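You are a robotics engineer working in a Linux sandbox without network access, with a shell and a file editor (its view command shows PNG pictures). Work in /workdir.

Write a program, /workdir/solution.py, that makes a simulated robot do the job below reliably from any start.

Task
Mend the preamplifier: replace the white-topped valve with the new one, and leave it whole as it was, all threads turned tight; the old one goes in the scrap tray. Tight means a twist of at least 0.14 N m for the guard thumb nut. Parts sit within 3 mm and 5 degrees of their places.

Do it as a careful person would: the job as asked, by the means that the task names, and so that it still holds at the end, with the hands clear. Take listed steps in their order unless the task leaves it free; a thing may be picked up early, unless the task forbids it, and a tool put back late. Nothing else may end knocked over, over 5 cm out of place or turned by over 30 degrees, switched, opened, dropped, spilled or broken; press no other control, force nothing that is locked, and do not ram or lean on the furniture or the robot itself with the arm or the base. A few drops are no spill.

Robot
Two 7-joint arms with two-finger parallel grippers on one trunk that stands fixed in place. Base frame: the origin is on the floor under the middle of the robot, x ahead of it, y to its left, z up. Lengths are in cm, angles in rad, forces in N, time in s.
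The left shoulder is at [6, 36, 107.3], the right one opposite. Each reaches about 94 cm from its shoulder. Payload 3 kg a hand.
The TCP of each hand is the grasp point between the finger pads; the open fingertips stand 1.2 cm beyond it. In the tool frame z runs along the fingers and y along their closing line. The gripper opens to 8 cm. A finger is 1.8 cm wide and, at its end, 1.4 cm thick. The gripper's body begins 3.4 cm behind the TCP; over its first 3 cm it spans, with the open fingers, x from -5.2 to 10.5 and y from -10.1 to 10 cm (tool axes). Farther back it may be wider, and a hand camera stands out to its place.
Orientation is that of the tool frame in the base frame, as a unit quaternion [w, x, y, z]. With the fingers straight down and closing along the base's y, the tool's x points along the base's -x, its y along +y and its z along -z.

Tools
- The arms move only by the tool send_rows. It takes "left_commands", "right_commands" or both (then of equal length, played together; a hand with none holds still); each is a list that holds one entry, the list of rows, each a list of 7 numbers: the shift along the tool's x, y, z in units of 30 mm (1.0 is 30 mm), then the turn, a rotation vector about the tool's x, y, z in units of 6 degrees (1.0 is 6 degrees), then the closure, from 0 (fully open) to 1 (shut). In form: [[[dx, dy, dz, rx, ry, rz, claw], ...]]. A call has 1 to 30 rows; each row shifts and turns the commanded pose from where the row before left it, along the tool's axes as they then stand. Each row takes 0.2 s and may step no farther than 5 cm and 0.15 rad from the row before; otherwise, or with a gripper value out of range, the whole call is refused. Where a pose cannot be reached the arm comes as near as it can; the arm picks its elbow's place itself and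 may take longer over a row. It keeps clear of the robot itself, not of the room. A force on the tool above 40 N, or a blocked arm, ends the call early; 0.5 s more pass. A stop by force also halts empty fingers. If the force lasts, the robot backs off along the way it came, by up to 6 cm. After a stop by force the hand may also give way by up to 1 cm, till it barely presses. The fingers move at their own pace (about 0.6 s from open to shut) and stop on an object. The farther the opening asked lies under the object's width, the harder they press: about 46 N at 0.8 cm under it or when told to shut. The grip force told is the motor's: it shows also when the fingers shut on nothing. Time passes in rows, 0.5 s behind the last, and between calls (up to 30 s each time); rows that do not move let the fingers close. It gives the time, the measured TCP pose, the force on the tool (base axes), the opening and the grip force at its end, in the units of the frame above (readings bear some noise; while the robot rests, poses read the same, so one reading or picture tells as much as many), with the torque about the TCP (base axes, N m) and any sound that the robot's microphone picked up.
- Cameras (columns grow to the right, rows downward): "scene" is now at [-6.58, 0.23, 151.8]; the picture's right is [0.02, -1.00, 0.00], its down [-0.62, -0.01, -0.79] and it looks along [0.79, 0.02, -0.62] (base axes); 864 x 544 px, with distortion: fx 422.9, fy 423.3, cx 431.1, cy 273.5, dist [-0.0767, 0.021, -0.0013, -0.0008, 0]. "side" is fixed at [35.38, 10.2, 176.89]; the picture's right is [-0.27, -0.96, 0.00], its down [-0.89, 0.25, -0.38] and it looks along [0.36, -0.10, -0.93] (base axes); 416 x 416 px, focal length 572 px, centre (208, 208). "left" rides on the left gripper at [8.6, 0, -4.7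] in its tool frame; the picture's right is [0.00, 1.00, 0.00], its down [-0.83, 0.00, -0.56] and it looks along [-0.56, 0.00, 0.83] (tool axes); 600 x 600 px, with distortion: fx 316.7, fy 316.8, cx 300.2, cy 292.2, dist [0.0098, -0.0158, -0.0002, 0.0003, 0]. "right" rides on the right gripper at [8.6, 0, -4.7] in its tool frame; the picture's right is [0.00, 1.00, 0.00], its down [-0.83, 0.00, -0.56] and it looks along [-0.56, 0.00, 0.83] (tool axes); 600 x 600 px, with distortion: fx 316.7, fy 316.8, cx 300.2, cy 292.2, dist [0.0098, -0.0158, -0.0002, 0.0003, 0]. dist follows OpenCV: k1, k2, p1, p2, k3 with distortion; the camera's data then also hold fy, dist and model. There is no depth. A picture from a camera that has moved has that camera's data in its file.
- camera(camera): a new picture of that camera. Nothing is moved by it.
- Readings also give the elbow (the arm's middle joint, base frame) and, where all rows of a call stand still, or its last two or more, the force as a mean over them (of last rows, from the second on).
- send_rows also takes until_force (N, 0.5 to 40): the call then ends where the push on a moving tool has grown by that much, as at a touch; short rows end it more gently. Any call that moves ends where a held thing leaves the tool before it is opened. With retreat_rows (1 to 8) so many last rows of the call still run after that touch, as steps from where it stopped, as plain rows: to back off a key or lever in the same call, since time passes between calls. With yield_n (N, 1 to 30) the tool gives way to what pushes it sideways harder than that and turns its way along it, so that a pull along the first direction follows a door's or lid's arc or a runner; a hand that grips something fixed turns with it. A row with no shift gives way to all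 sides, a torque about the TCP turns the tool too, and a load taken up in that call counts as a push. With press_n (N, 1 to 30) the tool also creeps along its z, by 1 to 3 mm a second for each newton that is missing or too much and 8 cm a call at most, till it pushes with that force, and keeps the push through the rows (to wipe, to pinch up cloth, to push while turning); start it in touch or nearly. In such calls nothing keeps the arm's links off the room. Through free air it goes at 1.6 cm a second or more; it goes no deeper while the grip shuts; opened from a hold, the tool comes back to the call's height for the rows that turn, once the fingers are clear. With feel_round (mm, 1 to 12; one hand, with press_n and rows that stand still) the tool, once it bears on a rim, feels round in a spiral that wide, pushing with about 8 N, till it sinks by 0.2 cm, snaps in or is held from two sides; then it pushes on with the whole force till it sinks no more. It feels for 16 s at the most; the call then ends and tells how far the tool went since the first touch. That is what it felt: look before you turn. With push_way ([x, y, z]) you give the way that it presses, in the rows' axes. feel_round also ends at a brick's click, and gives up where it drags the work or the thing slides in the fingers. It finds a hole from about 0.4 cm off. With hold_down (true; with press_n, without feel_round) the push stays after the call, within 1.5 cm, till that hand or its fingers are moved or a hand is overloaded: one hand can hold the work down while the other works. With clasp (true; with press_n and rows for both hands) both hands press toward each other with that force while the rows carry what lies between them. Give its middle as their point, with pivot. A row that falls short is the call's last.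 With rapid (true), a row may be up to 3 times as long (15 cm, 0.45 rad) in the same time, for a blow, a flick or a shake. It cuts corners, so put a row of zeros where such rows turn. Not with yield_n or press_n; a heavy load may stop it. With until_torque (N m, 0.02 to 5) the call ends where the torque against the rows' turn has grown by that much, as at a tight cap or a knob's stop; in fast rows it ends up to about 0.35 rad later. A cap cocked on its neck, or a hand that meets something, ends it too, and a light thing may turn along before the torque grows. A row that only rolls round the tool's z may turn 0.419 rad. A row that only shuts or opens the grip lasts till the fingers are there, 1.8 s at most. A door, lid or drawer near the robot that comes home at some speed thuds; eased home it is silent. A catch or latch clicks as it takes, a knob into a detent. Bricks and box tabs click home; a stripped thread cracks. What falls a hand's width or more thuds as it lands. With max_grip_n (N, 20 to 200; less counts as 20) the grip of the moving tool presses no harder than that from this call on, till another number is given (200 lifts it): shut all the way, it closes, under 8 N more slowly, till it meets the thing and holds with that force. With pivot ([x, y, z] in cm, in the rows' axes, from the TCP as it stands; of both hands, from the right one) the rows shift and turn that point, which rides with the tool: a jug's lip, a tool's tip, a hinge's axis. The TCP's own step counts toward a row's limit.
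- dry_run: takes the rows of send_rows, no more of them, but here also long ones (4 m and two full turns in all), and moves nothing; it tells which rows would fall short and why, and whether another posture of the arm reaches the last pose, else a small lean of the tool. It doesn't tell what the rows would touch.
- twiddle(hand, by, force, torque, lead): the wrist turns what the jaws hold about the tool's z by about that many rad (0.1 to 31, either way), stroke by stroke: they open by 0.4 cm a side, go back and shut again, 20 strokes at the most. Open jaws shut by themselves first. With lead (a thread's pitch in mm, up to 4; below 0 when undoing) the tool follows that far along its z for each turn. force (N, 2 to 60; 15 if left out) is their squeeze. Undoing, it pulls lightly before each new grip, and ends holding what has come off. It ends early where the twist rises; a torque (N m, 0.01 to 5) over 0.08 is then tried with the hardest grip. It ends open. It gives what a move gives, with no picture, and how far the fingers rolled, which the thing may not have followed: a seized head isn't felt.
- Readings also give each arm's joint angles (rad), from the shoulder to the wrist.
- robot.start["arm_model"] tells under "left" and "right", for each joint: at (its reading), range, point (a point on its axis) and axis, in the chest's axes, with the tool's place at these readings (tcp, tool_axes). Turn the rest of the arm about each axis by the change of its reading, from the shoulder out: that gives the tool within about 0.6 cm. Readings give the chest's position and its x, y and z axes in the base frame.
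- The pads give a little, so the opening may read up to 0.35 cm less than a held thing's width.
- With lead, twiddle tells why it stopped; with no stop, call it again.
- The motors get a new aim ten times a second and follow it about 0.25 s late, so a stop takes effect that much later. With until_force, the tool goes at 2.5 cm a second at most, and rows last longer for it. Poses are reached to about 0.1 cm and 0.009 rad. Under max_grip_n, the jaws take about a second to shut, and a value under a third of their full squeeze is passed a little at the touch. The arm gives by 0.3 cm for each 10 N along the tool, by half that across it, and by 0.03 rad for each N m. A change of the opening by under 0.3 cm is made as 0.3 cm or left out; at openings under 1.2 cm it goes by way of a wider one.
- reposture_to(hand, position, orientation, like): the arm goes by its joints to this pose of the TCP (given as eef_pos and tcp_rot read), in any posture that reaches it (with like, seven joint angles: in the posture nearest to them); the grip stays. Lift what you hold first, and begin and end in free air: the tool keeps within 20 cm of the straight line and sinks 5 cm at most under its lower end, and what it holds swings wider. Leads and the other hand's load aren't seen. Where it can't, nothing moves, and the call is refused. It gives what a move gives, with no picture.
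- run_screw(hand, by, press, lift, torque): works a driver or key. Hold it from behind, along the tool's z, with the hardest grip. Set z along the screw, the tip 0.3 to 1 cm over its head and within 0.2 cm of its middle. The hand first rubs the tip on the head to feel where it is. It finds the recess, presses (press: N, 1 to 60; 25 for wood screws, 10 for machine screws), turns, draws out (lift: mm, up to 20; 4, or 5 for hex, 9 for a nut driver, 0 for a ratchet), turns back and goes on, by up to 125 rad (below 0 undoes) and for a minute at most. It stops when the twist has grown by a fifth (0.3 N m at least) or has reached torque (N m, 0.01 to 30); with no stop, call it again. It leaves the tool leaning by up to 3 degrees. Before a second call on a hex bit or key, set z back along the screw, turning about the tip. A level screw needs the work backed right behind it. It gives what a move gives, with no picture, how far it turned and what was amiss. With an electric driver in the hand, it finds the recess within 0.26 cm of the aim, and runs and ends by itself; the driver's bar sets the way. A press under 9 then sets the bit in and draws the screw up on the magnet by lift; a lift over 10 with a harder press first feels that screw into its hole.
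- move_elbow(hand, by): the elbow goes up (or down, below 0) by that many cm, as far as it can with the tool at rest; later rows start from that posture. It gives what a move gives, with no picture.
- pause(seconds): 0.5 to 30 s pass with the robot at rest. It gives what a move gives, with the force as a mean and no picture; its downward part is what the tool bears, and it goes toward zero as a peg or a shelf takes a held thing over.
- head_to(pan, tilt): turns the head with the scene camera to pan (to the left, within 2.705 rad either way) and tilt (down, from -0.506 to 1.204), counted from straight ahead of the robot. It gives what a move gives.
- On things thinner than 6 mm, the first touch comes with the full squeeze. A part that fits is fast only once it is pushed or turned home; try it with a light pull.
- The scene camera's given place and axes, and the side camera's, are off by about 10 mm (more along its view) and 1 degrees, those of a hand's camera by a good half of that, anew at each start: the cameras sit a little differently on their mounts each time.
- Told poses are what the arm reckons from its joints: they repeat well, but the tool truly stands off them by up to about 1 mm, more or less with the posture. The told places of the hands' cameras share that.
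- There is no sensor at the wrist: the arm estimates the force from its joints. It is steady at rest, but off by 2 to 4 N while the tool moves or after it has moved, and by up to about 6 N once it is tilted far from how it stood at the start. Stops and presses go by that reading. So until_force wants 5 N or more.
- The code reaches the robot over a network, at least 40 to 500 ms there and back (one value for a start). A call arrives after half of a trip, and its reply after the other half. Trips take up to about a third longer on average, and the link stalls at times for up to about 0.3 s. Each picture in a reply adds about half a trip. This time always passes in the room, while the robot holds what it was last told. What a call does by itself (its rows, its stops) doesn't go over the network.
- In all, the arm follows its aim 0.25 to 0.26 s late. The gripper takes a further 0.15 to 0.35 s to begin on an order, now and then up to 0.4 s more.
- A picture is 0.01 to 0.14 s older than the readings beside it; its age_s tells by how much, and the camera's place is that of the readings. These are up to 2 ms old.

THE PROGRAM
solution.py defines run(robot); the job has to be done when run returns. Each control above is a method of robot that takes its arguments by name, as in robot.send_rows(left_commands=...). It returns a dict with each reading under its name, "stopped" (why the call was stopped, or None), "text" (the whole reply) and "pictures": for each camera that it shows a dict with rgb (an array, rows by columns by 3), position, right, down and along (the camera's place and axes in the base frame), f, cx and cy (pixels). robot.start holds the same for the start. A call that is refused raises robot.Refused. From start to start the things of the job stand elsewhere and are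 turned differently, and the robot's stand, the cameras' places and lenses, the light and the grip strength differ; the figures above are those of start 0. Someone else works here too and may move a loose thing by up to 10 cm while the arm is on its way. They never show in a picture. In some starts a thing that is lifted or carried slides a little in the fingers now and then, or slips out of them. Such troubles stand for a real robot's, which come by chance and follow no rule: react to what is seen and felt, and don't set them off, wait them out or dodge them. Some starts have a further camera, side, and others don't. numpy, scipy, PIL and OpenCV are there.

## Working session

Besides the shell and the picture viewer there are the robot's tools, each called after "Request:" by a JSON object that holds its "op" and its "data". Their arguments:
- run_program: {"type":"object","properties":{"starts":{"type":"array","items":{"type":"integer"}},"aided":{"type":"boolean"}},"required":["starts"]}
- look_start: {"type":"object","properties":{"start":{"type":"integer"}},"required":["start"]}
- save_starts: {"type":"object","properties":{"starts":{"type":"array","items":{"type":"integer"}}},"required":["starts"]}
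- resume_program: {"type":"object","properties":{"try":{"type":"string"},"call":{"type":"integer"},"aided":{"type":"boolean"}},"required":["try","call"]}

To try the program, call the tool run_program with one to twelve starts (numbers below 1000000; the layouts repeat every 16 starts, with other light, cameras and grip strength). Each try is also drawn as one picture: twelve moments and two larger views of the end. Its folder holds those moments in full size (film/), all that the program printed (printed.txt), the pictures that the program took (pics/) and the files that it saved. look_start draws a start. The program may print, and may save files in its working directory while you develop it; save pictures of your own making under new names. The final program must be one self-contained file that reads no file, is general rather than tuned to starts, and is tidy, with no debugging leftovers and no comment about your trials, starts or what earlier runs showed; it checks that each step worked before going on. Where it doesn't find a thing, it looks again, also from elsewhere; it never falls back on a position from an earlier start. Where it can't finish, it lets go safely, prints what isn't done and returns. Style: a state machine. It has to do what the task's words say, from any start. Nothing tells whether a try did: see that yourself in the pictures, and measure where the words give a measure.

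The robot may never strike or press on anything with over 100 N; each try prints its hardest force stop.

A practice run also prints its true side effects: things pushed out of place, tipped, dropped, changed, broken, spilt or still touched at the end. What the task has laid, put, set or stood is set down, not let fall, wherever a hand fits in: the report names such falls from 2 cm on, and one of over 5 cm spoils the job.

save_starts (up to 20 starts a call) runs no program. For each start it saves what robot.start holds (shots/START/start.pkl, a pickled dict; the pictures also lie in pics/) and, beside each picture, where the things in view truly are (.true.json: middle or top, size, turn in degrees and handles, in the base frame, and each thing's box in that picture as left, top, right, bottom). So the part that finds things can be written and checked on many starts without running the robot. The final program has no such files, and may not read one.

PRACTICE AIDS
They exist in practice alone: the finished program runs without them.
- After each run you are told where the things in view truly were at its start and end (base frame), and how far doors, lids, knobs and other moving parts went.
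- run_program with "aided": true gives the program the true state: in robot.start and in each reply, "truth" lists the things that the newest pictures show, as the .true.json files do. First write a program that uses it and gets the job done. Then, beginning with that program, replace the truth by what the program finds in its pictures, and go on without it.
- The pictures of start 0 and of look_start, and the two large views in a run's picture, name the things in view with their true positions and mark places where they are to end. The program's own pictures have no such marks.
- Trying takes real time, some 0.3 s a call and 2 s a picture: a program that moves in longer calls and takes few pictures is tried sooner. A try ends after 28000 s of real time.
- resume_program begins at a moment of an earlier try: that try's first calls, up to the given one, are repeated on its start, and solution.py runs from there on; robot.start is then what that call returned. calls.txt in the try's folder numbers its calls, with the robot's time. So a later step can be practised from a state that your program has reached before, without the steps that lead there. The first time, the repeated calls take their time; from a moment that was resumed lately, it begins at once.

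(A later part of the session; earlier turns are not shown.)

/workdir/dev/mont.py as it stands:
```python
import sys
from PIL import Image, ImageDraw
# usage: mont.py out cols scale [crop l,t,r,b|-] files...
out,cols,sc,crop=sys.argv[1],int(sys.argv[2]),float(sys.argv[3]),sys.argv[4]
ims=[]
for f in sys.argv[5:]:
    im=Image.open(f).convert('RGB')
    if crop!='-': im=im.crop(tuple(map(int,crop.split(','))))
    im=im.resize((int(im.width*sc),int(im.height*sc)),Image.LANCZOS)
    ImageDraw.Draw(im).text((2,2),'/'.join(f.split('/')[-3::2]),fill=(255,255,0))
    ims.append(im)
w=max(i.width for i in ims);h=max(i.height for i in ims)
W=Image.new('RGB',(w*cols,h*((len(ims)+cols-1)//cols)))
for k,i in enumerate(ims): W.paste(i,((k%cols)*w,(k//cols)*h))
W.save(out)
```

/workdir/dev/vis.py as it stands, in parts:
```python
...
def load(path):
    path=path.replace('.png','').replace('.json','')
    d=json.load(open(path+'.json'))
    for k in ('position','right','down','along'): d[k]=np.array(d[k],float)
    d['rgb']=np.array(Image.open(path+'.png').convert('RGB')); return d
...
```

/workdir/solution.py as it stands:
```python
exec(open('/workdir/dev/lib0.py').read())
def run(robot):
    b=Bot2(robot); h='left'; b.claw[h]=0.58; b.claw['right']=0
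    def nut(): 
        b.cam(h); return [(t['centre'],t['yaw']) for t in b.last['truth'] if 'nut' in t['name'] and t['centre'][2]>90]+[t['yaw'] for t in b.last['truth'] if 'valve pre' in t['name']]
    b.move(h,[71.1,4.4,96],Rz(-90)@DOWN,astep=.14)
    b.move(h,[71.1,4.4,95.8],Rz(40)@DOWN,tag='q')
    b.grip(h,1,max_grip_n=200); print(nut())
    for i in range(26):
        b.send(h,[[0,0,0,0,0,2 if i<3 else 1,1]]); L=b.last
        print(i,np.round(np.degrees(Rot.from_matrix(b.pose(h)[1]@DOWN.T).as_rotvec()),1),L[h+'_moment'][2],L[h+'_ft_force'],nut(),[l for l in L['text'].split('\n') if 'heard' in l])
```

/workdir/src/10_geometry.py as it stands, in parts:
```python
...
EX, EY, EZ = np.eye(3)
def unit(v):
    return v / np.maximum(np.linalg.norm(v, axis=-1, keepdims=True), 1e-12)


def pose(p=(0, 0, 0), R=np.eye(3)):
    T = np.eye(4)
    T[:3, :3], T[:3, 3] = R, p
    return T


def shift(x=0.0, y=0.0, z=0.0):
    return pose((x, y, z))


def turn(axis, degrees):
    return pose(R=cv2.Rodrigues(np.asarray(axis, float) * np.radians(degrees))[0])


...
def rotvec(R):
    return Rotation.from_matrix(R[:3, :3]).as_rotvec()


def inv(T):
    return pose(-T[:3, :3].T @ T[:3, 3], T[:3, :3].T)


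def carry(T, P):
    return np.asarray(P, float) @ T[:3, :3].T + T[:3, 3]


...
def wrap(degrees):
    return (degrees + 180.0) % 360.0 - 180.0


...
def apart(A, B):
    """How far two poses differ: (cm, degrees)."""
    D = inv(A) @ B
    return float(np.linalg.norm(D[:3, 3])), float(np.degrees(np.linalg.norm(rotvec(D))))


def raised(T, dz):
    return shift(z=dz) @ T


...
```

View /tmp/a.png

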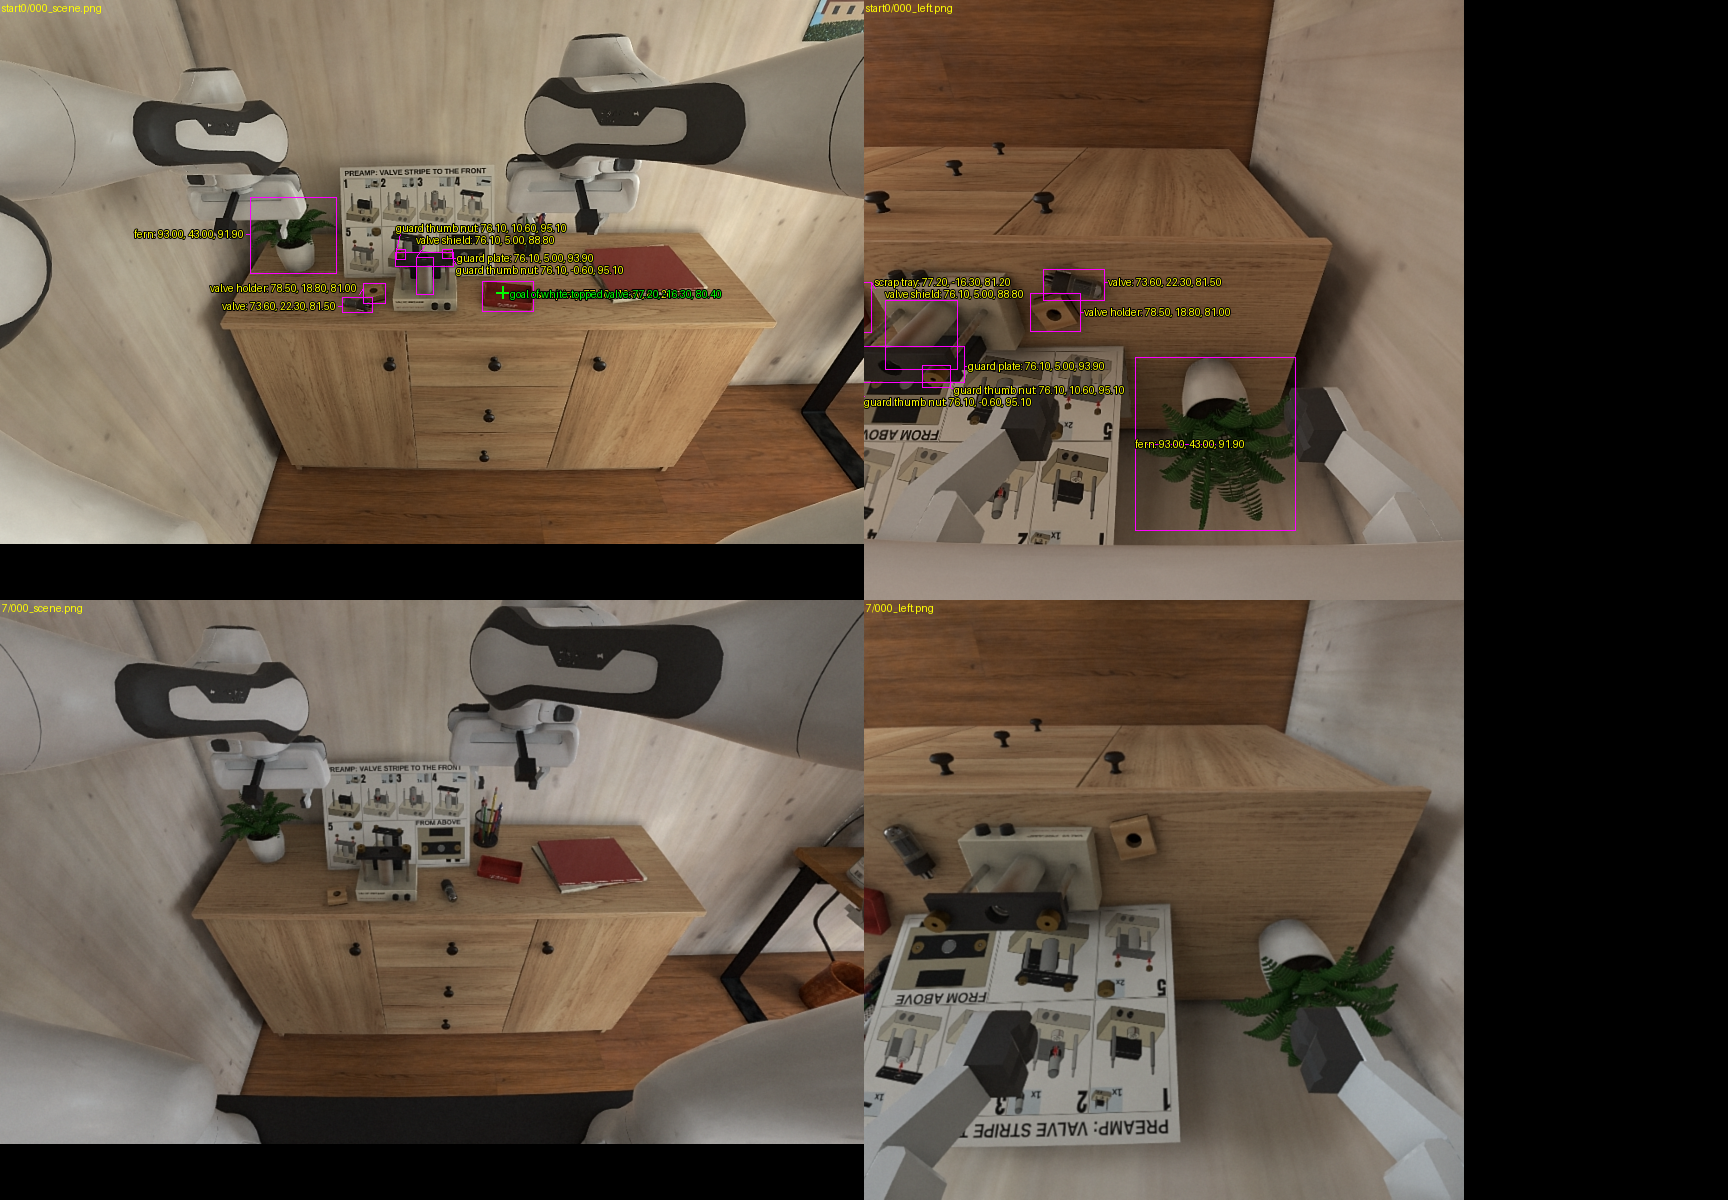

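```bash
cd /workdir; grep -h -o '"name": "[^"]*leaflet[^}]*}' runs/002_start0/pics/*.json shots/*/pics/*.true.json 2>/dev/null | head; grep -h -o '"name": "[^"]*"' shots/*/pics/*.true.json | sort | uniq -c; cat runs/005_start5/calls.txt | cut -c1-150 | sed -n '85,135p'; ls runs/005_start5 runs/013_start5
```

```text
      8 "name": "fern"
     64 "name": "guard plate"
    128 "name": "guard thumb nut"
     24 "name": "marker pen"
      8 "name": "pen pot"
     80 "name": "pen"
     60 "name": "pencil"
    116 "name": "scrap tray"
     52 "name": "valve holder"
     36 "name": "valve preamplifier"
     64 "name": "valve shield"
     64 "name": "valve"
     64 "name": "white-topped valve"
85 461.7 s send_rows
86 463.1 s send_rows
87 465.0 s send_rows
88 465.1 s camera
89 466.3 s send_rows
90 467.3 s send_rows
91 467.4 s camera
92 468.6 s send_rows
93 468.7 s camera
94 471.3 s send_rows
95 471.4 s camera
96 472.4 s send_rows
97 472.4 s camera
98 474.5 s send_rows
99 474.6 s camera
100 475.9 s send_rows
101 475.9 s camera
runs/005_start5:
calls.txt
film
film.png
pics
printed.txt
solution.py

runs/013_start5:
calls.txt
film
film.png
pics
printed.txt
solution.py
```

```bash
cd /workdir; python dev/mont.py /tmp/a.png 4 0.55 - $(for i in 0 1 2 3 4 5 6 7 8 9 10 11 12 13 14 15; do echo shots/$i/pics/000_scene.png; done); python dev/mont.py /tmp/b.png 4 1.5 250,130,570,340 $(for i in 0 1 2 3 4 5 6 7 8 9 10 11 12 13 14 15; do echo shots/$i/pics/000_scene.png; done)
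```

```text
(no output)
```

View /tmp/b.png

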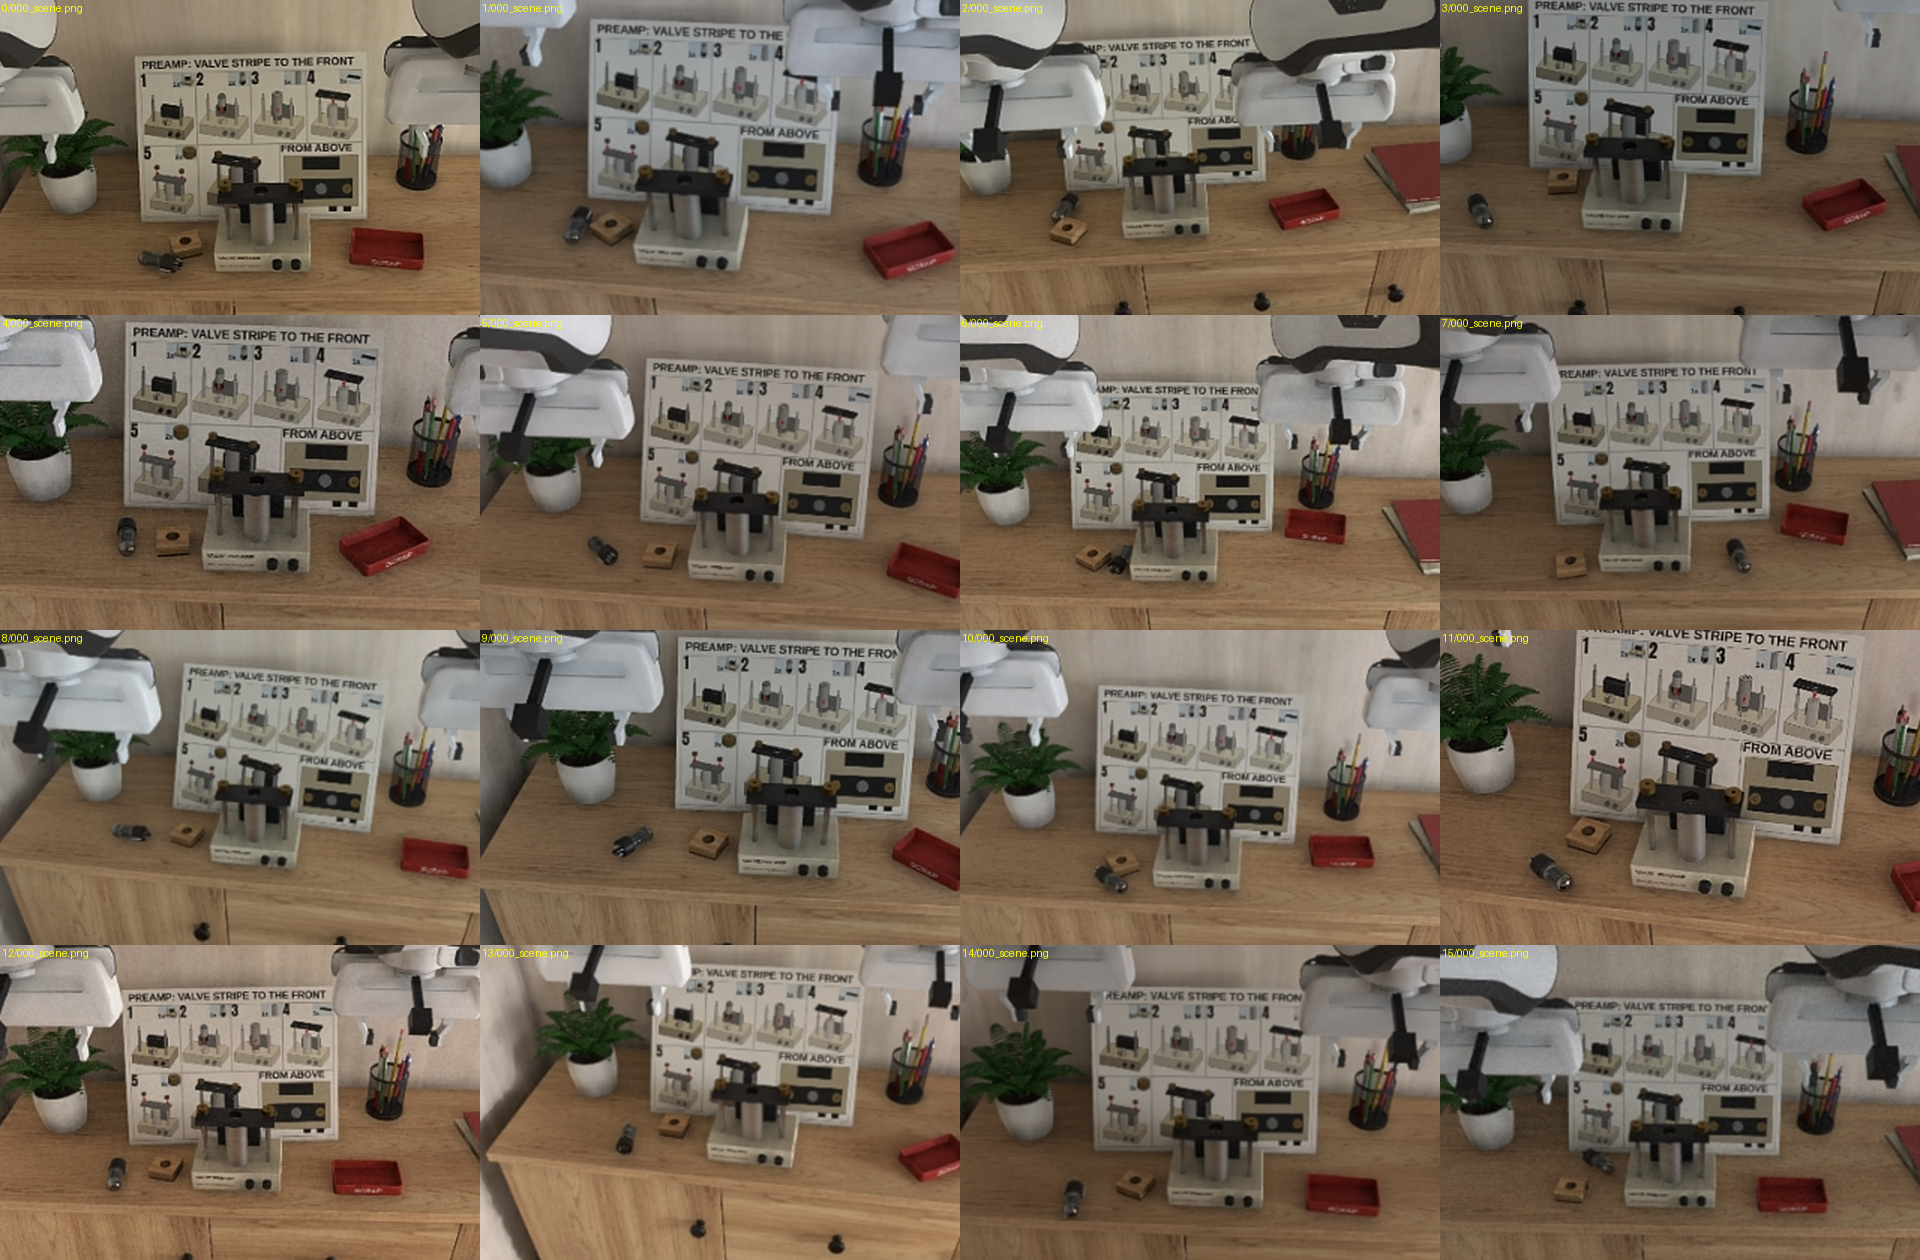

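```bash
cd /workdir; cat > dev/kin.py <<'EOF'
for f in ('00_head','10_geometry'): exec(open(f'/workdir/src/{f}.py').read())
np.set_printoptions(suppress=True,precision=2,linewidth=160)
DOWN=pose(R=np.diag([-1.,1,-1]))
def upright(p,yaw): return pose(p)@turn(EZ,yaw)@DOWN
def path(A,B,cm=4.0,deg=7.5):
    d,a=apart(A,B); n=int(max(1,np.ceil(d/cm),np.ceil(a/deg))); rv=rotvec(inv(A)@B)
    return [pose(A[:3,3]+(B[:3,3]-A[:3,3])*k/n,A[:3,:3]@cv2.Rodrigues(rv*k/n)[0]) for k in range(1,n+1)]
class Chain:
    def __init__(self, model, chest):
        self.rest = np.array(model["at"]); self.low, self.high = np.array(model["range"]).T
        self.points = carry(chest, model["point"]); self.axes = unit(np.array(model["axis"]) @ chest[:3,:3].T)
        u,_,v=np.linalg.svd(np.array(model["tool_axes"]).T)
        self.tool = chest @ pose(model["tcp"], u@v)
    def forward(self, q):
        R, t = np.eye(3), np.zeros(3); P=np.empty((7,3)); A=np.empty((7,3))
        for k,(p, a, d) in enumerate(zip(self.points, self.axes, q - self.rest)):
            P[k]=R@p+t; A[k]=R@a
            R=R@cv2.Rodrigues(a*d)[0]; t=P[k]-R@p
        return pose(t,R) @ self.tool, P, A
    def solve(self,q,goal,its=12):
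        for _ in range(its):
            T,P,A=self.forward(q)
            e=np.r_[(goal[:3,3]-T[:3,3])/30, cv2.Rodrigues(goal[:3,:3]@T[:3,:3].T)[0].ravel()]
            if np.abs(e).max()<5e-4: return q,True
            J=np.vstack([np.cross(A,T[:3,3]-P).T/30,A.T])
            dq=J.T@np.linalg.solve(J@J.T+1e-4*np.eye(6),e)
            q=np.clip(q+dq*min(1,.3/np.abs(dq).max()),self.low,self.high)
        return q,False
    def follow(self,q,goals):
        m=9
        for G in goals:
            for T in path(self.forward(q)[0],G):
                q,ok=self.solve(q,T)
                if not ok: return q,-1
                m=min(m,np.minimum(q-self.low,self.high-q).min())
        return q,m
def chains(start):
    chest=pose(start['chest position'],np.array(start['chest axes']).T)
    return {h:Chain(start['arm_model'][h],chest) for h in('left','right')}
EOF
cat > /tmp/k1.py <<'EOF'
exec(open('/workdir/dev/kin.py').read())
import pickle,time
st=pickle.load(open('/workdir/shots/5/start.pkl','rb')); C=chains(st); L=C['left']; R=C['right']
print('holder: horizontal hand, camera up')
for hp in [(78.5,18.8),(63.6,23.4),(73.6,13.5),(69.3,33.8),(75.6,31.6),(80,30),(60,35)]:
  for tilt in(90,70):
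    out=[]
    for h in (0,-30,-45,-60,-90,-120,45,90):
        # yaw h+180: camera on the far side; tilt so that the fingers point to heading h, camera up
        V=upright((hp[0]-8,hp[1],100),wrap(h+180-60)+60-0)
        mid=upright((hp[0]-8,hp[1],100),-90 if h<=0 else -100)
        G=pose((*hp,86.5))@turn(EZ,h)@turn(EY,-tilt)@turn(EZ,180)@DOWN
        q,m=L.follow(L.rest,[mid,upright((hp[0]-8,hp[1],100),h-180),raised(G,8),G])
        out.append(f'{h}:{m:.2f}')
        if h in(-45,-90) and tilt==90: print('     ',h,q,L.forward(q)[1][[3,4,6]].round(0).tolist())
    print(hp,tilt,out)
EOF
time python /tmp/k1.py
```

```text
holder: horizontal hand, camera up
      -45 [-0.41  0.46  0.69  1.91 -0.13  0.54 -3.65] [[26.0, 39.0, 133.0], [59.0, 26.0, 115.0], [70.0, 22.0, 108.0]]
      -90 [-0.19  1.17  0.23  1.16  1.35  1.5   0.84] [[38.0, 40.0, 112.0], [72.0, 40.0, 92.0], [79.0, 29.0, 86.0]]
(78.5, 18.8) 90 ['0:0.09', '-30:-1.00', '-45:-1.00', '-60:-1.00', '-90:0.32', '-120:-1.00', '45:0.74', '90:-1.00']
(78.5, 18.8) 70 ['0:0.18', '-30:-1.00', '-45:-1.00', '-60:-1.00', '-90:0.32', '-120:-1.00', '45:0.87', '90:-1.00']
      -45 [ 0.2  -0.02  0.05  2.29  0.    0.87 -3.65] [[13.0, 34.0, 139.0], [47.0, 26.0, 121.0], [56.0, 23.0, 110.0]]
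      -90 [ 0.2  -0.02  0.05  2.29  0.    0.87 -3.65] [[13.0, 34.0, 139.0], [47.0, 26.0, 121.0], [56.0, 23.0, 110.0]]
(63.6, 23.4) 90 ['0:-1.00', '-30:-1.00', '-45:-1.00', '-60:-1.00', '-90:-1.00', '-120:0.67', '45:0.68', '90:0.73']
(63.6, 23.4) 70 ['0:0.07', '-30:-1.00', '-45:-1.00', '-60:-1.00', '-90:-1.00', '-120:0.75', '45:0.70', '90:0.75']
      -45 [-0.42  0.4   0.76  2.11 -0.03  0.28 -3.65] [[25.0, 38.0, 134.0], [53.0, 22.0, 112.0], [65.0, 17.0, 107.0]]
      -90 [-0.14  1.02  0.23  1.45  1.43  1.43  0.7 ] [[37.0, 38.0, 117.0], [68.0, 34.0, 93.0], [74.0, 24.0, 86.0]]
(73.6, 13.5) 90 ['0:0.20', '-30:-1.00', '-45:-1.00', '-60:-1.00', '-90:0.19', '-120:-1.00', '45:0.79', '90:-1.00']
(73.6, 13.5) 70 ['0:0.31', '-30:-1.00', '-45:-1.00', '-60:-1.00', '-90:0.19', '-120:0.47', '45:0.88', '90:-1.00']
      -45 [-0.11  0.1   0.15  2.14 -0.02  0.9  -3.65] [[17.0, 36.0, 138.0], [53.0, 34.0, 121.0], [61.0, 34.0, 110.0]]
      -90 [-0.34  0.96  0.05  1.51  1.3   1.74  0.65] [[35.0, 46.0, 119.0], [64.0, 55.0, 94.0], [69.0, 44.0, 86.0]]
(69.3, 33.8) 90 ['0:-1.00', '-30:-1.00', '-45:-1.00', '-60:-1.00', '-90:0.48', '-120:0.24', '45:0.77', '90:0.72']
(69.3, 33.8) 70 ['0:-1.00', '-30:-1.00', '-45:-1.00', '-60:-1.00', '-90:0.48', '-120:0.62', '45:0.79', '90:0.86']
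      -45 [-0.24  0.29  0.33  1.89 -0.11  0.98 -3.65] [[23.0, 37.0, 135.0], [59.0, 33.0, 121.0], [68.0, 32.0, 110.0]]
      -90 [-0.32  1.13  0.11  1.22  1.31  1.7   0.79] [[37.0, 45.0, 113.0], [69.0, 52.0, 93.0], [76.0, 42.0, 86.0]]
(75.6, 31.6) 90 ['0:-1.00', '-30:-1.00', '-45:-1.00', '-60:-1.00', '-90:0.49', '-120:-1.00', '45:0.88', '90:0.47']
(75.6, 31.6) 70 ['0:-1.00', '-30:-1.00', '-45:-1.00', '-60:-1.00', '-90:0.49', '-120:-1.00', '45:0.88', '90:0.68']
      -45 [-0.36  0.46  0.52  1.69 -0.26  1.06 -3.65] [[27.0, 39.0, 132.0], [63.0, 32.0, 121.0], [72.0, 30.0, 110.0]]
      -90 [-0.3   1.31  0.16  0.91  1.29  1.68  0.94] [[38.0, 44.0, 108.0], [73.0, 51.0, 92.0], [80.0, 40.0, 86.0]]
(80, 30) 90 ['0:-1.00', '-30:-1.00', '-45:-1.00', '-60:-1.00', '-90:0.42', '-120:-1.00', '45:0.79', '90:-1.00']
(80, 30) 70 ['0:-1.00', '-30:-1.00', '-45:-1.00', '-60:-1.00', '-90:0.51', '-120:-1.00', '45:0.89', '90:0.42']
      -45 [ 0.38 -0.18 -0.35  2.46 -0.08  0.85 -3.65] [[9.0, 38.0, 140.0], [43.0, 36.0, 121.0], [52.0, 35.0, 110.0]]
      -90 [ 0.38 -0.18 -0.35  2.46 -0.08  0.85 -3.65] [[9.0, 38.0, 140.0], [43.0, 36.0, 121.0], [52.0, 35.0, 110.0]]
(60, 35) 90 ['0:-1.00', '-30:-1.00', '-45:-1.00', '-60:-1.00', '-90:-1.00', '-120:0.58', '45:0.47', '90:0.58']
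(60, 35) 70 ['0:-1.00', '-30:-1.00', '-45:-1.00', '-60:-1.00', '-90:-1.00', '-120:0.58', '45:0.49', '90:0.58']
real	0m2.183s
user	0m2.109s
sys	0m0.118s
```

```bash
cd /workdir; cat > /tmp/k1.py <<'EOF'
exec(open('/workdir/dev/kin.py').read())
import pickle,time
st=pickle.load(open('/workdir/shots/5/start.pkl','rb')); C=chains(st); L=C['left']; R=C['right']
for hp in [(78.5,18.8),(63.6,23.4),(73.6,13.5),(69.3,33.8),(75.6,31.6),(80,30),(60,35),(60,15)]:
  for tilt in(90,70):
    out=[]
    for h in (-15,-30,-45,-60,-75,-90):
        mid=upright((hp[0]-8,hp[1],100),50)
        G=pose((*hp,86.5))@turn(EZ,h)@turn(EY,-tilt)@turn(EZ,180)@DOWN
        q,m=L.follow(L.rest,[mid,raised(G,8),G])
        out.append(f'{h}:{m:.2f}')
        if h in(-45,-60) and tilt==90: print('     ',h,q,L.forward(q)[1][[3,4,6]].round(0).tolist())
    print(hp,tilt,out)
EOF
time python /tmp/k1.py; cat runs/005_start5/solution.py | head -70; cat runs/009_start5/solution.py; head -3 runs/009_start5/calls.txt; cat runs/008_start5/calls.txt | tail -5
```

```text
      -45 [-0.47  0.97  0.66  1.73  2.08  0.84  0.15] [[35.0, 45.0, 120.0], [63.0, 33.0, 95.0], [71.0, 26.0, 86.0]]
      -60 [-0.45  1.01  0.61  1.63  1.69  0.93  0.44] [[35.0, 45.0, 118.0], [65.0, 35.0, 94.0], [74.0, 27.0, 86.0]]
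(78.5, 18.8) 90 ['-15:-1.00', '-30:0.30', '-45:0.75', '-60:0.72', '-75:0.64', '-90:0.50']
(78.5, 18.8) 70 ['-15:-1.00', '-30:0.28', '-45:0.87', '-60:0.85', '-75:0.80', '-90:0.68']
      -45 [-0.18  0.56  0.15  2.31  2.28  1.33  0.15] [[30.0, 39.0, 130.0], [48.0, 37.0, 95.0], [57.0, 30.0, 86.0]]
      -60 [-0.25  0.62  0.16  2.2   1.93  1.36  0.28] [[31.0, 41.0, 128.0], [51.0, 40.0, 95.0], [59.0, 32.0, 86.0]]
(63.6, 23.4) 90 ['-15:-1.00', '-30:0.20', '-45:0.58', '-60:0.75', '-75:0.75', '-90:0.75']
(63.6, 23.4) 70 ['-15:-1.00', '-30:0.22', '-45:0.63', '-60:0.75', '-75:0.75', '-90:0.75']
      -45 [-0.4   0.88  0.63  1.89  2.27  0.91  0.02] [[34.0, 43.0, 122.0], [59.0, 28.0, 95.0], [67.0, 21.0, 86.0]]
      -60 [-0.41  0.92  0.61  1.8   1.86  0.94  0.29] [[35.0, 43.0, 121.0], [61.0, 30.0, 95.0], [69.0, 22.0, 86.0]]
(73.6, 13.5) 90 ['-15:-1.00', '-30:0.13', '-45:0.56', '-60:0.79', '-75:0.75', '-90:0.65']
(73.6, 13.5) 70 ['-15:-1.00', '-30:0.07', '-45:0.61', '-60:0.79', '-75:0.79', '-90:0.79']
      -45 [-0.41  0.67  0.19  2.09  2.04  1.28  0.29] [[30.0, 45.0, 127.0], [53.0, 47.0, 95.0], [62.0, 41.0, 86.0]]
      -60 [-0.45  0.74  0.19  1.95  1.71  1.36  0.43] [[31.0, 46.0, 125.0], [56.0, 50.0, 95.0], [64.0, 42.0, 86.0]]
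(69.3, 33.8) 90 ['-15:0.08', '-30:0.47', '-45:0.82', '-60:0.86', '-75:0.86', '-90:0.76']
(69.3, 33.8) 70 ['-15:0.10', '-30:0.52', '-45:0.86', '-60:0.86', '-75:0.86', '-90:0.86']
      -45 [-0.49  0.81  0.38  1.87  1.99  1.1   0.32] [[32.0, 46.0, 124.0], [59.0, 44.0, 95.0], [69.0, 39.0, 86.0]]
      -60 [-0.5   0.88  0.35  1.73  1.65  1.21  0.51] [[33.0, 47.0, 121.0], [62.0, 47.0, 94.0], [71.0, 40.0, 86.0]]
(75.6, 31.6) 90 ['-15:0.08', '-30:0.48', '-45:0.86', '-60:0.84', '-75:0.74', '-90:0.58']
(75.6, 31.6) 70 ['-15:0.07', '-30:0.55', '-45:0.89', '-60:0.89', '-75:0.89', '-90:0.76']
      -45 [-0.52  0.93  0.5   1.69  1.92  0.96  0.35] [[34.0, 47.0, 120.0], [63.0, 43.0, 95.0], [73.0, 37.0, 86.0]]
      -60 [-0.51  1.    0.46  1.55  1.58  1.1   0.58] [[35.0, 48.0, 118.0], [65.0, 46.0, 94.0], [75.0, 39.0, 86.0]]
(80, 30) 90 ['-15:0.09', '-30:0.52', '-45:0.79', '-60:0.72', '-75:0.61', '-90:0.39']
(80, 30) 70 ['-15:0.06', '-30:0.60', '-45:0.92', '-60:0.87', '-75:0.77', '-90:0.60']
      -45 [-0.23  0.53 -0.08  2.38  2.05  1.5   0.23] [[28.0, 42.0, 131.0], [44.0, 48.0, 95.0], [53.0, 42.0, 86.0]]
      -60 [-0.3   0.59 -0.06  2.24  1.74  1.55  0.31] [[29.0, 44.0, 129.0], [47.0, 52.0, 95.0], [55.0, 44.0, 86.0]]
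(60, 35) 90 ['-15:0.08', '-30:0.46', '-45:0.57', '-60:0.58', '-75:0.58', '-90:0.58']
(60, 35) 70 ['-15:0.10', '-30:0.50', '-45:0.58', '-60:0.58', '-75:0.58', '-90:0.58']
      -45 [-0.03  0.52  0.2   2.4   2.48  1.33  0.06] [[29.0, 35.0, 131.0], [45.0, 29.0, 95.0], [53.0, 22.0, 86.0]]
      -60 [-0.11  0.57  0.2   2.3   2.12  1.33  0.18] [[30.0, 37.0, 130.0], [48.0, 32.0, 95.0], [55.0, 24.0, 86.0]]
(60, 15) 90 ['-15:-1.00', '-30:-1.00', '-45:0.36', '-60:0.65', '-75:0.72', '-90:0.73']
(60, 15) 70 ['-15:-1.00', '-30:-1.00', '-45:0.39', '-60:0.68', '-75:0.73', '-90:0.73']
exec(open('/workdir/dev/lib0.py').read())
def run(robot):
    b=Bot(robot); h='left'; b.claw[h]=1; b.claw['right']=0
    Y=Rz(90)@DOWN
    def put(x,y,z,R,op):
        b.move(h,[x,y,102],R); b.move(h,[x,y,z+1.5],R); b.move(h,[x,y,z-0.5],R,step=0.3,until_force=5); b.cam(h); b.truth(['nut','plate','shield'])
        b.grip(h,op); b.move(h,[x,y,z+5],R); b.cam(h); b.move(h,[x,y,102],R); b.cam(h)
    put(66.5,-2,81.6,Y,0.55)
    b.move(h,[71.1,4.4,102],DOWN); b.move(h,[71.1,4.4,95.75],DOWN,step=2)
    for i in range(4):
        b.call('twiddle',h,by=-31,lead=-1.0,force=20,torque=0.5); b.cam(h); b.truth(['nut'])
        if b.last[h+'_finger_gap']<2.2: break
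    b.claw[h]=1
    p,R=b.pose(h)
    b.move(h,p+[0,0,1.5],R,step=1); b.cam(h); b.move(h,p+[0,0,4],R,step=1); b.cam(h); b.truth(['nut'])
    put(72.5,-2,81.5,Y,0.55)
    b.move(h,[71.1,10,102],Y,claw=0.1); b.cam(h)
    b.move(h,[71.1,10,94.5],Y,step=2); b.cam(h)
    b.grip(h,1,max_grip_n=25); b.cam(h)
    b.move(h,[71.1,10,97],Y,step=0.5); b.cam(h); b.truth(['plate'])
    b.move(h,[71.1,10,102],Y); b.cam(h)
    put(71,-10.5,81.3,DOWN,0.3)
    b.move(h,[71.1,10,102],DOWN,claw=0.3); b.cam(h)
    b.move(h,[71.1,10,92.5],DOWN,step=1,until_force=8); b.cam(h)
    b.grip(h,1,max_grip_n=25); b.cam(h)
    b.move(h,[71.1,10,93.5],DOWN,step=0.3); b.cam(h); b.truth(['shield'])
    b.move(h,[71.1,10,97],DOWN,step=1); b.cam(h); b.truth(['shield'])
    b.move(h,[71.1,10,107],DOWN,step=1); b.cam(h); b.truth(['shield'])
    b.move(h,[68,44,107],DOWN)
    put(68,44,88.1,DOWN,0.3)
    b.move(h,[71.1,10,102],DOWN); b.cam(h)
    b.move(h,[71.1,10,97],DOWN); b.cam(h)
    b.move(h,[66,10,97],Ry(-45)@DOWN); b.cam(h)
    b.move(h,[68,10,93],Ry(-55)@DOWN); b.cam(h)
exec(open('/workdir/dev/lib0.py').read())
def run(robot):
    b=Bot2(robot); h='left'; b.claw[h]=1; b.claw['right']=0
    Y=Rz(80)@DOWN; Z=[0,0,0,0,0,0,1]
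    b.sync(h,[71.1,4.42,99],Y)
    for dx in (0.3,0.2,0.12,0.0):
        b.move(h,[71.1+dx,4.42,97.6],Y)
        b.move(h,[71.1+dx,4.42,96.0],Y,step=0.12,until_force=5); b.cam(h); b.truth(['nut'])
        if dx: b.move(h,[71.1+dx,4.42,98],Y); b.sync(h,[71.1,4.42,99],Y)
    for i in range(4):
        r=b.call('twiddle',h,by=31,lead=1.0,force=20,torque=0.2); b.cam(h); b.truth(['nut'])
        if r['stopped']: break
    r=b.call('twiddle',h,by=1,lead=1.0,force=40,torque=0.3); b.cam(h); b.truth(['nut'])
1 1.8 s send_rows
2 4.0 s send_rows
3 4.0 s camera
164 536.8 s send_rows
165 537.6 s send_rows
166 538.4 s send_rows
167 539.2 s send_rows
168 541.7 s send_rows
real	0m1.458s
user	0m1.628s
sys	0m0.024s
```

```bash
cd /workdir; cat > src/30_arm.py <<'EOF'
# ---------------------------------------------------------------- the arms

DOWN = pose(R=np.diag([-1.0, 1.0, -1.0]))


class Trouble(Exception):
    """A step did not work out."""


def upright(p, yaw):
    """The hand at p with its fingers straight down; at yaw 0 its camera is on the robot's side."""
    return pose(p) @ turn(EZ, yaw) @ DOWN


def way(A, B, cm, degrees):
    """Poses in even steps from A (left out) to B."""
    far, round_ = apart(A, B)
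    n, r = int(max(1, np.ceil(far / cm - 1e-6), np.ceil(round_ / degrees - 1e-6))), rotvec(inv(A) @ B)
    return [pose(A[:3, 3] + (B[:3, 3] - A[:3, 3]) * k / n, A[:3, :3] @ cv2.Rodrigues(r * k / n)[0])
            for k in range(1, n + 1)]


class Chain:
    """The kinematics of one arm, from the robot's own model of it."""

    def __init__(self, model, chest):
        self.rest = np.array(model["at"])
        self.low, self.high = np.array(model["range"]).T
        self.points, self.axes = carry(chest, model["point"]), unit(np.array(model["axis"]) @ chest[:3, :3].T)
        self.tool = chest @ frame(model["tcp"], *model["tool_axes"])

    def forward(self, q):
        """The tool's pose, and a point and the direction of each joint's axis."""
        R, t, points, axes = np.eye(3), np.zeros(3), np.empty((7, 3)), np.empty((7, 3))
        for k, angle in enumerate(q - self.rest):
            points[k], axes[k] = R @ self.points[k] + t, R @ self.axes[k]
            R = R @ cv2.Rodrigues(self.axes[k] * angle)[0]
            t = points[k] - R @ self.points[k]
        return pose(t, R) @ self.tool, points, axes

    def solve(self, q, goal):
        for _ in range(12):
            T, points, axes = self.forward(q)
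            miss = np.r_[(goal[:3, 3] - T[:3, 3]) / 30, cv2.Rodrigues(goal[:3, :3] @ T[:3, :3].T)[0].ravel()]
            if np.abs(miss).max() < 1e-3:
                return q
            J = np.vstack([np.cross(axes, T[:3, 3] - points).T / 30, axes.T])
            step = J.T @ np.linalg.solve(J @ J.T + 1e-4 * np.eye(6), miss)
            q = np.clip(q + step * min(1.0, 0.3 / np.abs(step).max()), self.low, self.high)
        return None

    def follow(self, q, goals):
        """The joints after straight moves through the goals, and the least room (rad) to a joint's end on the way."""
        room = 9.0
        for goal in goals:
            for T in way(self.forward(q)[0], goal, 8.0, 15.0):
                q = self.solve(q, T)
                if q is None:
                    return None, -1.0
                room = min(room, np.minimum(q - self.low, self.high - q).min())
        return q, room


class Arm:
    """One arm with its hand and camera. `aim` is the commanded pose, `at` the measured one."""

    def __init__(self, robot, name, readings):
        self.robot, self.name, self.readings = robot, name, readings
        self.chain = Chain(readings["arm_model"][name], frame(readings["chest position"], *readings["chest axes"]))
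        self.aim = self.at
        self.claw = 0.0 if self.gap > 7.8 else 1.0

    def reading(self, what):
        return np.array(self.readings[f"{self.name}_{what}"], float)

    @property
    def at(self):
        w, x, y, z = self.reading("tcp_rot")
        return pose(self.reading("eef_pos"), Rotation.from_quat([x, y, z, w]).as_matrix())

    @property
    def gap(self):
        return float(self.reading("finger_gap"))

    @property
    def joints(self):
        return self.reading("joint angles")

    def call(self, tool, **arguments):
        reply = getattr(self.robot, tool)(**arguments)
        self.readings.update(reply)
        return reply

    def own(self, tool, **arguments):
        """One of the robot's own moves, which leaves the commanded pose where the hand is."""
        reply = self.call(tool, hand=self.name, **arguments)
        self.aim = self.at
        return reply

    def play(self, poses, **options):
        """One row for each pose. Tells why it stopped early, or None."""
        for first in range(0, len(poses), 30):
            rows = []
            for T in poses[first:first + 30]:
                step, self.aim = inv(self.aim) @ T, T
                rows.append([*(step[:3, 3] / 3).tolist(), *(np.degrees(rotvec(step)) / 6).tolist(), self.claw])
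            reply = self.call("send_rows", **{f"{self.name}_commands": [rows]}, **options)
            if reply["stopped"] or "press_n" in options:
                self.aim = self.at
            if reply["stopped"]:
                return reply["stopped"]
        return None

    def move(self, *goals, cm=4.0, degrees=7.5, **options):
        poses = [self.aim]
        for goal in goals:
            poses += way(poses[-1], goal, cm, degrees)
        return self.play(poses[1:], **options)

    def jaws(self, gap, **options):
        self.claw = float(np.clip(1 - gap / 8.0, 0, 1))
        self.play([self.aim], **options)
EOF
cat >> src/10_geometry.py <<'EOF'
EOF
python - <<'EOF'
s=open('/workdir/src/10_geometry.py').read()
s=s.replace('''def shift(x=0.0''','''def frame(p, x, y, z):
    """The pose with these axes, squared up."""
    u, _, v = np.linalg.svd(np.array([x, y, z], float).T)
    return pose(p, u @ v)


def shift(x=0.0''')
open('/workdir/src/10_geometry.py','w').write(s)
EOF
cat > dev/x.py <<'EOF'
# experiment helpers
for f in ('00_head','10_geometry','30_arm'): exec(open(f'/workdir/src/{f}.py').read())
np.set_printoptions(suppress=True,precision=2,linewidth=170)
def arms(robot):
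    rd=dict(robot.start)
    if 'arm_model' not in rd:
        import pickle; rd['arm_model']=pickle.load(open('/workdir/shots/0/start.pkl','rb'))['arm_model']
    return Arm(robot,'left',rd),Arm(robot,'right',rd)
def extra(a): return [l[:260] for l in a.readings['text'].split('\n') if not l.startswith(('left_','right_','chest','head','time_s','truth','left joints','right joints'))]
def show(a,tag):
    print(f"[{tag}] {a.name[0]} t={a.readings['time_s']} p={a.at[:3,3]} err={np.array(apart(a.at,a.aim))} F={a.reading('ft_force')} gap={a.gap} q={a.joints}",extra(a))
def go(a,tag,*g,**k):
    q,m=a.chain.follow(a.joints,g); s=a.move(*g,**k); show(a,tag)
    if q is None or np.abs(q-a.joints).max()>.1: print('      predicted',q,round(m,2))
    return s
def cam(a,c=None): return a.call('camera',camera=c or a.name)['pictures'][c or a.name]
def tr(a,name):
    r=[t for t in a.readings.get('truth',[]) if t['name']==name and 'centre' in t]
    return r[0] if r else None
def ptr(a,*names):
    for n in names:
        t=tr(a,n); print('    T',n,t and (t['centre'],t['yaw'],t['tilt']))
EOF
cat > solution.py <<'EOF'
exec(open('/workdir/dev/x.py').read())
def run(robot):
    L,R=arms(robot)
    v=tr(L,'valve'); c=np.array(v['centre']); hp=np.array(tr(L,'valve holder')['centre'])
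    # start 5: dome toward +x+y
    a=np.radians(v['yaw']); print(v)
    go(L,'look',upright((c[0]-6,c[1],97),0)); cam(L)
    go(L,'look',upright((c[0]-2,c[1],90),0)); cam(L)
    go(L,'look',upright((c[0],c[1],90),60)); cam(L)
    go(L,'look',upright((c[0],c[1],90),-60)); cam(L); ptr(L,'valve')
    go(L,'look',upright((hp[0]-4,hp[1],100),0),upright((hp[0]-4,hp[1]+2,92),0)); cam(L)
    go(L,'look',upright((hp[0]-4,hp[1]+8,100),0)); cam(L)
EOF
```

```text
(no output)
```

Request:
{"op": "run_program", "data": {"starts": [5], "aided": true}}

```text
start 5: the program ran to its end; ended at 14 s after 12 calls; force stops 0; side effects: none; picture: runs/014_start5/film.png
truly, at the start (base frame, cm): guard plate middle [71.1, 10.0, 93.9], turned -90.0 degrees; valve middle [71.8, 34.0, 81.5], turned 119.0 degrees; valve shield middle [71.1, 10.0, 88.8], turned -90.0 degrees; guard thumb nut middle [71.1, 15.6, 95.1], turned -90.0 degrees; guard thumb nut middle [71.1, 4.4, 95.1], turned -90.0 degrees; white-topped valve middle [71.1, 10.0, 88.7], turned -90.0 degrees; scrap tray top [71.9, -22.6, 80.4], turned -113.0 degrees; valve holder middle [72.1, 23.8, 81.0], turned -92.0 degrees; valve preamplifier middle [72.3, 10.0, 87.7], turned -90.0 degrees
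truly, at the end (base frame, cm): guard plate middle [71.1, 10.0, 93.9], turned -90.0 degrees; valve middle [71.8, 34.0, 81.5], turned 119.0 degrees; valve shield middle [71.1, 10.0, 88.8], turned -90.0 degrees; guard thumb nut middle [71.1, 15.6, 95.1], turned -90.0 degrees; guard thumb nut middle [71.1, 4.4, 95.1], turned -90.0 degrees; white-topped valve middle [71.1, 10.0, 88.7], turned -90.0 degrees; scrap tray top [71.9, -22.6, 80.4], turned -113.0 degrees; valve holder middle [72.1, 23.8, 81.0], turned -92.0 degrees; valve preamplifier middle [72.3, 10.0, 87.7], turned -90.0 degrees; fern middle [88.1, 48.0, 92.0], turned -90.0 degrees; preamplifier leaflet middle [90.9, 8.4, 93.3], turned -93.0 degrees
{'name': 'valve', 'centre': [71.8, 34.0, 81.5], 'size': [3.2, 3.2, 8.2], 'yaw': 119.0, 'tilt': 93, 'foot_top_z': [79.5, 83.6]}
[look] l t=1.8 p=[65.77 33.97 96.96] err=[0.06 0.11] F=[ 0.5 -1.5  1.4] gap=7.99 q=[-0.01  0.26  0.04  2.   -0.01  0.88  0.04] []
[look] l t=3.1 p=[69.84 33.94 90.07] err=[0.1  0.11] F=[-0.3 -0.5  1.9] gap=7.99 q=[-0.    0.48  0.04  1.87 -0.02  0.8   0.05] []
[look] l t=5.3 p=[71.78 33.98 90.01] err=[0.03 0.15] F=[-0.3 -1.   1.1] gap=7.99 q=[ 0.16  0.53 -0.14  1.78  0.1   0.83  1.02] []
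[look] l t=9.2 p=[71.77 34.01 90.04] err=[0.05 0.28] F=[-0.1 -0.9  0.8] gap=7.99 q=[-0.17  0.54  0.22  1.78 -0.15  0.84 -0.93] []
    T valve ([71.8, 34.0, 81.5], 119.0, 93)
[look] l t=12.2 p=[68.12 25.82 92.06] err=[0.07 0.11] F=[ 0.6 -1.   1.3] gap=7.99 q=[ 0.07  0.42  0.1   1.9  -0.05  0.82  0.2 ] []
[look] l t=13.4 p=[68.07 31.89 99.98] err=[0.1  0.23] F=[ 1.5 -1.8 -1. ] gap=7.99 q=[-0.01  0.29  0.08  1.87 -0.02  0.98  0.08] []
```

```bash
cd /workdir; python dev/mont.py /tmp/a.png 3 1 - runs/014_start5/pics/0{02,04,06,08,10,12}_left.png; ls runs/014_start5/pics
```

```text
000_left.json
000_left.png
000_right.json
000_right.png
000_scene.json
000_scene.png
000_side.json
000_side.png
002_left.json
002_left.png
004_left.json
004_left.png
007_left.json
007_left.png
009_left.json
009_left.png
012_left.json
012_left.png
014_left.json
014_left.pngTraceback (most recent call last):
  File "/workdir/dev/mont.py", line 7, in <module>
    im=Image.open(f).convert('RGB')
       ~~~~~~~~~~^^^
    fp = builtins.open(filename, "rb")
FileNotFoundError: [Errno 2] No such file or directory: 'runs/014_start5/pics/006_left.png'
```

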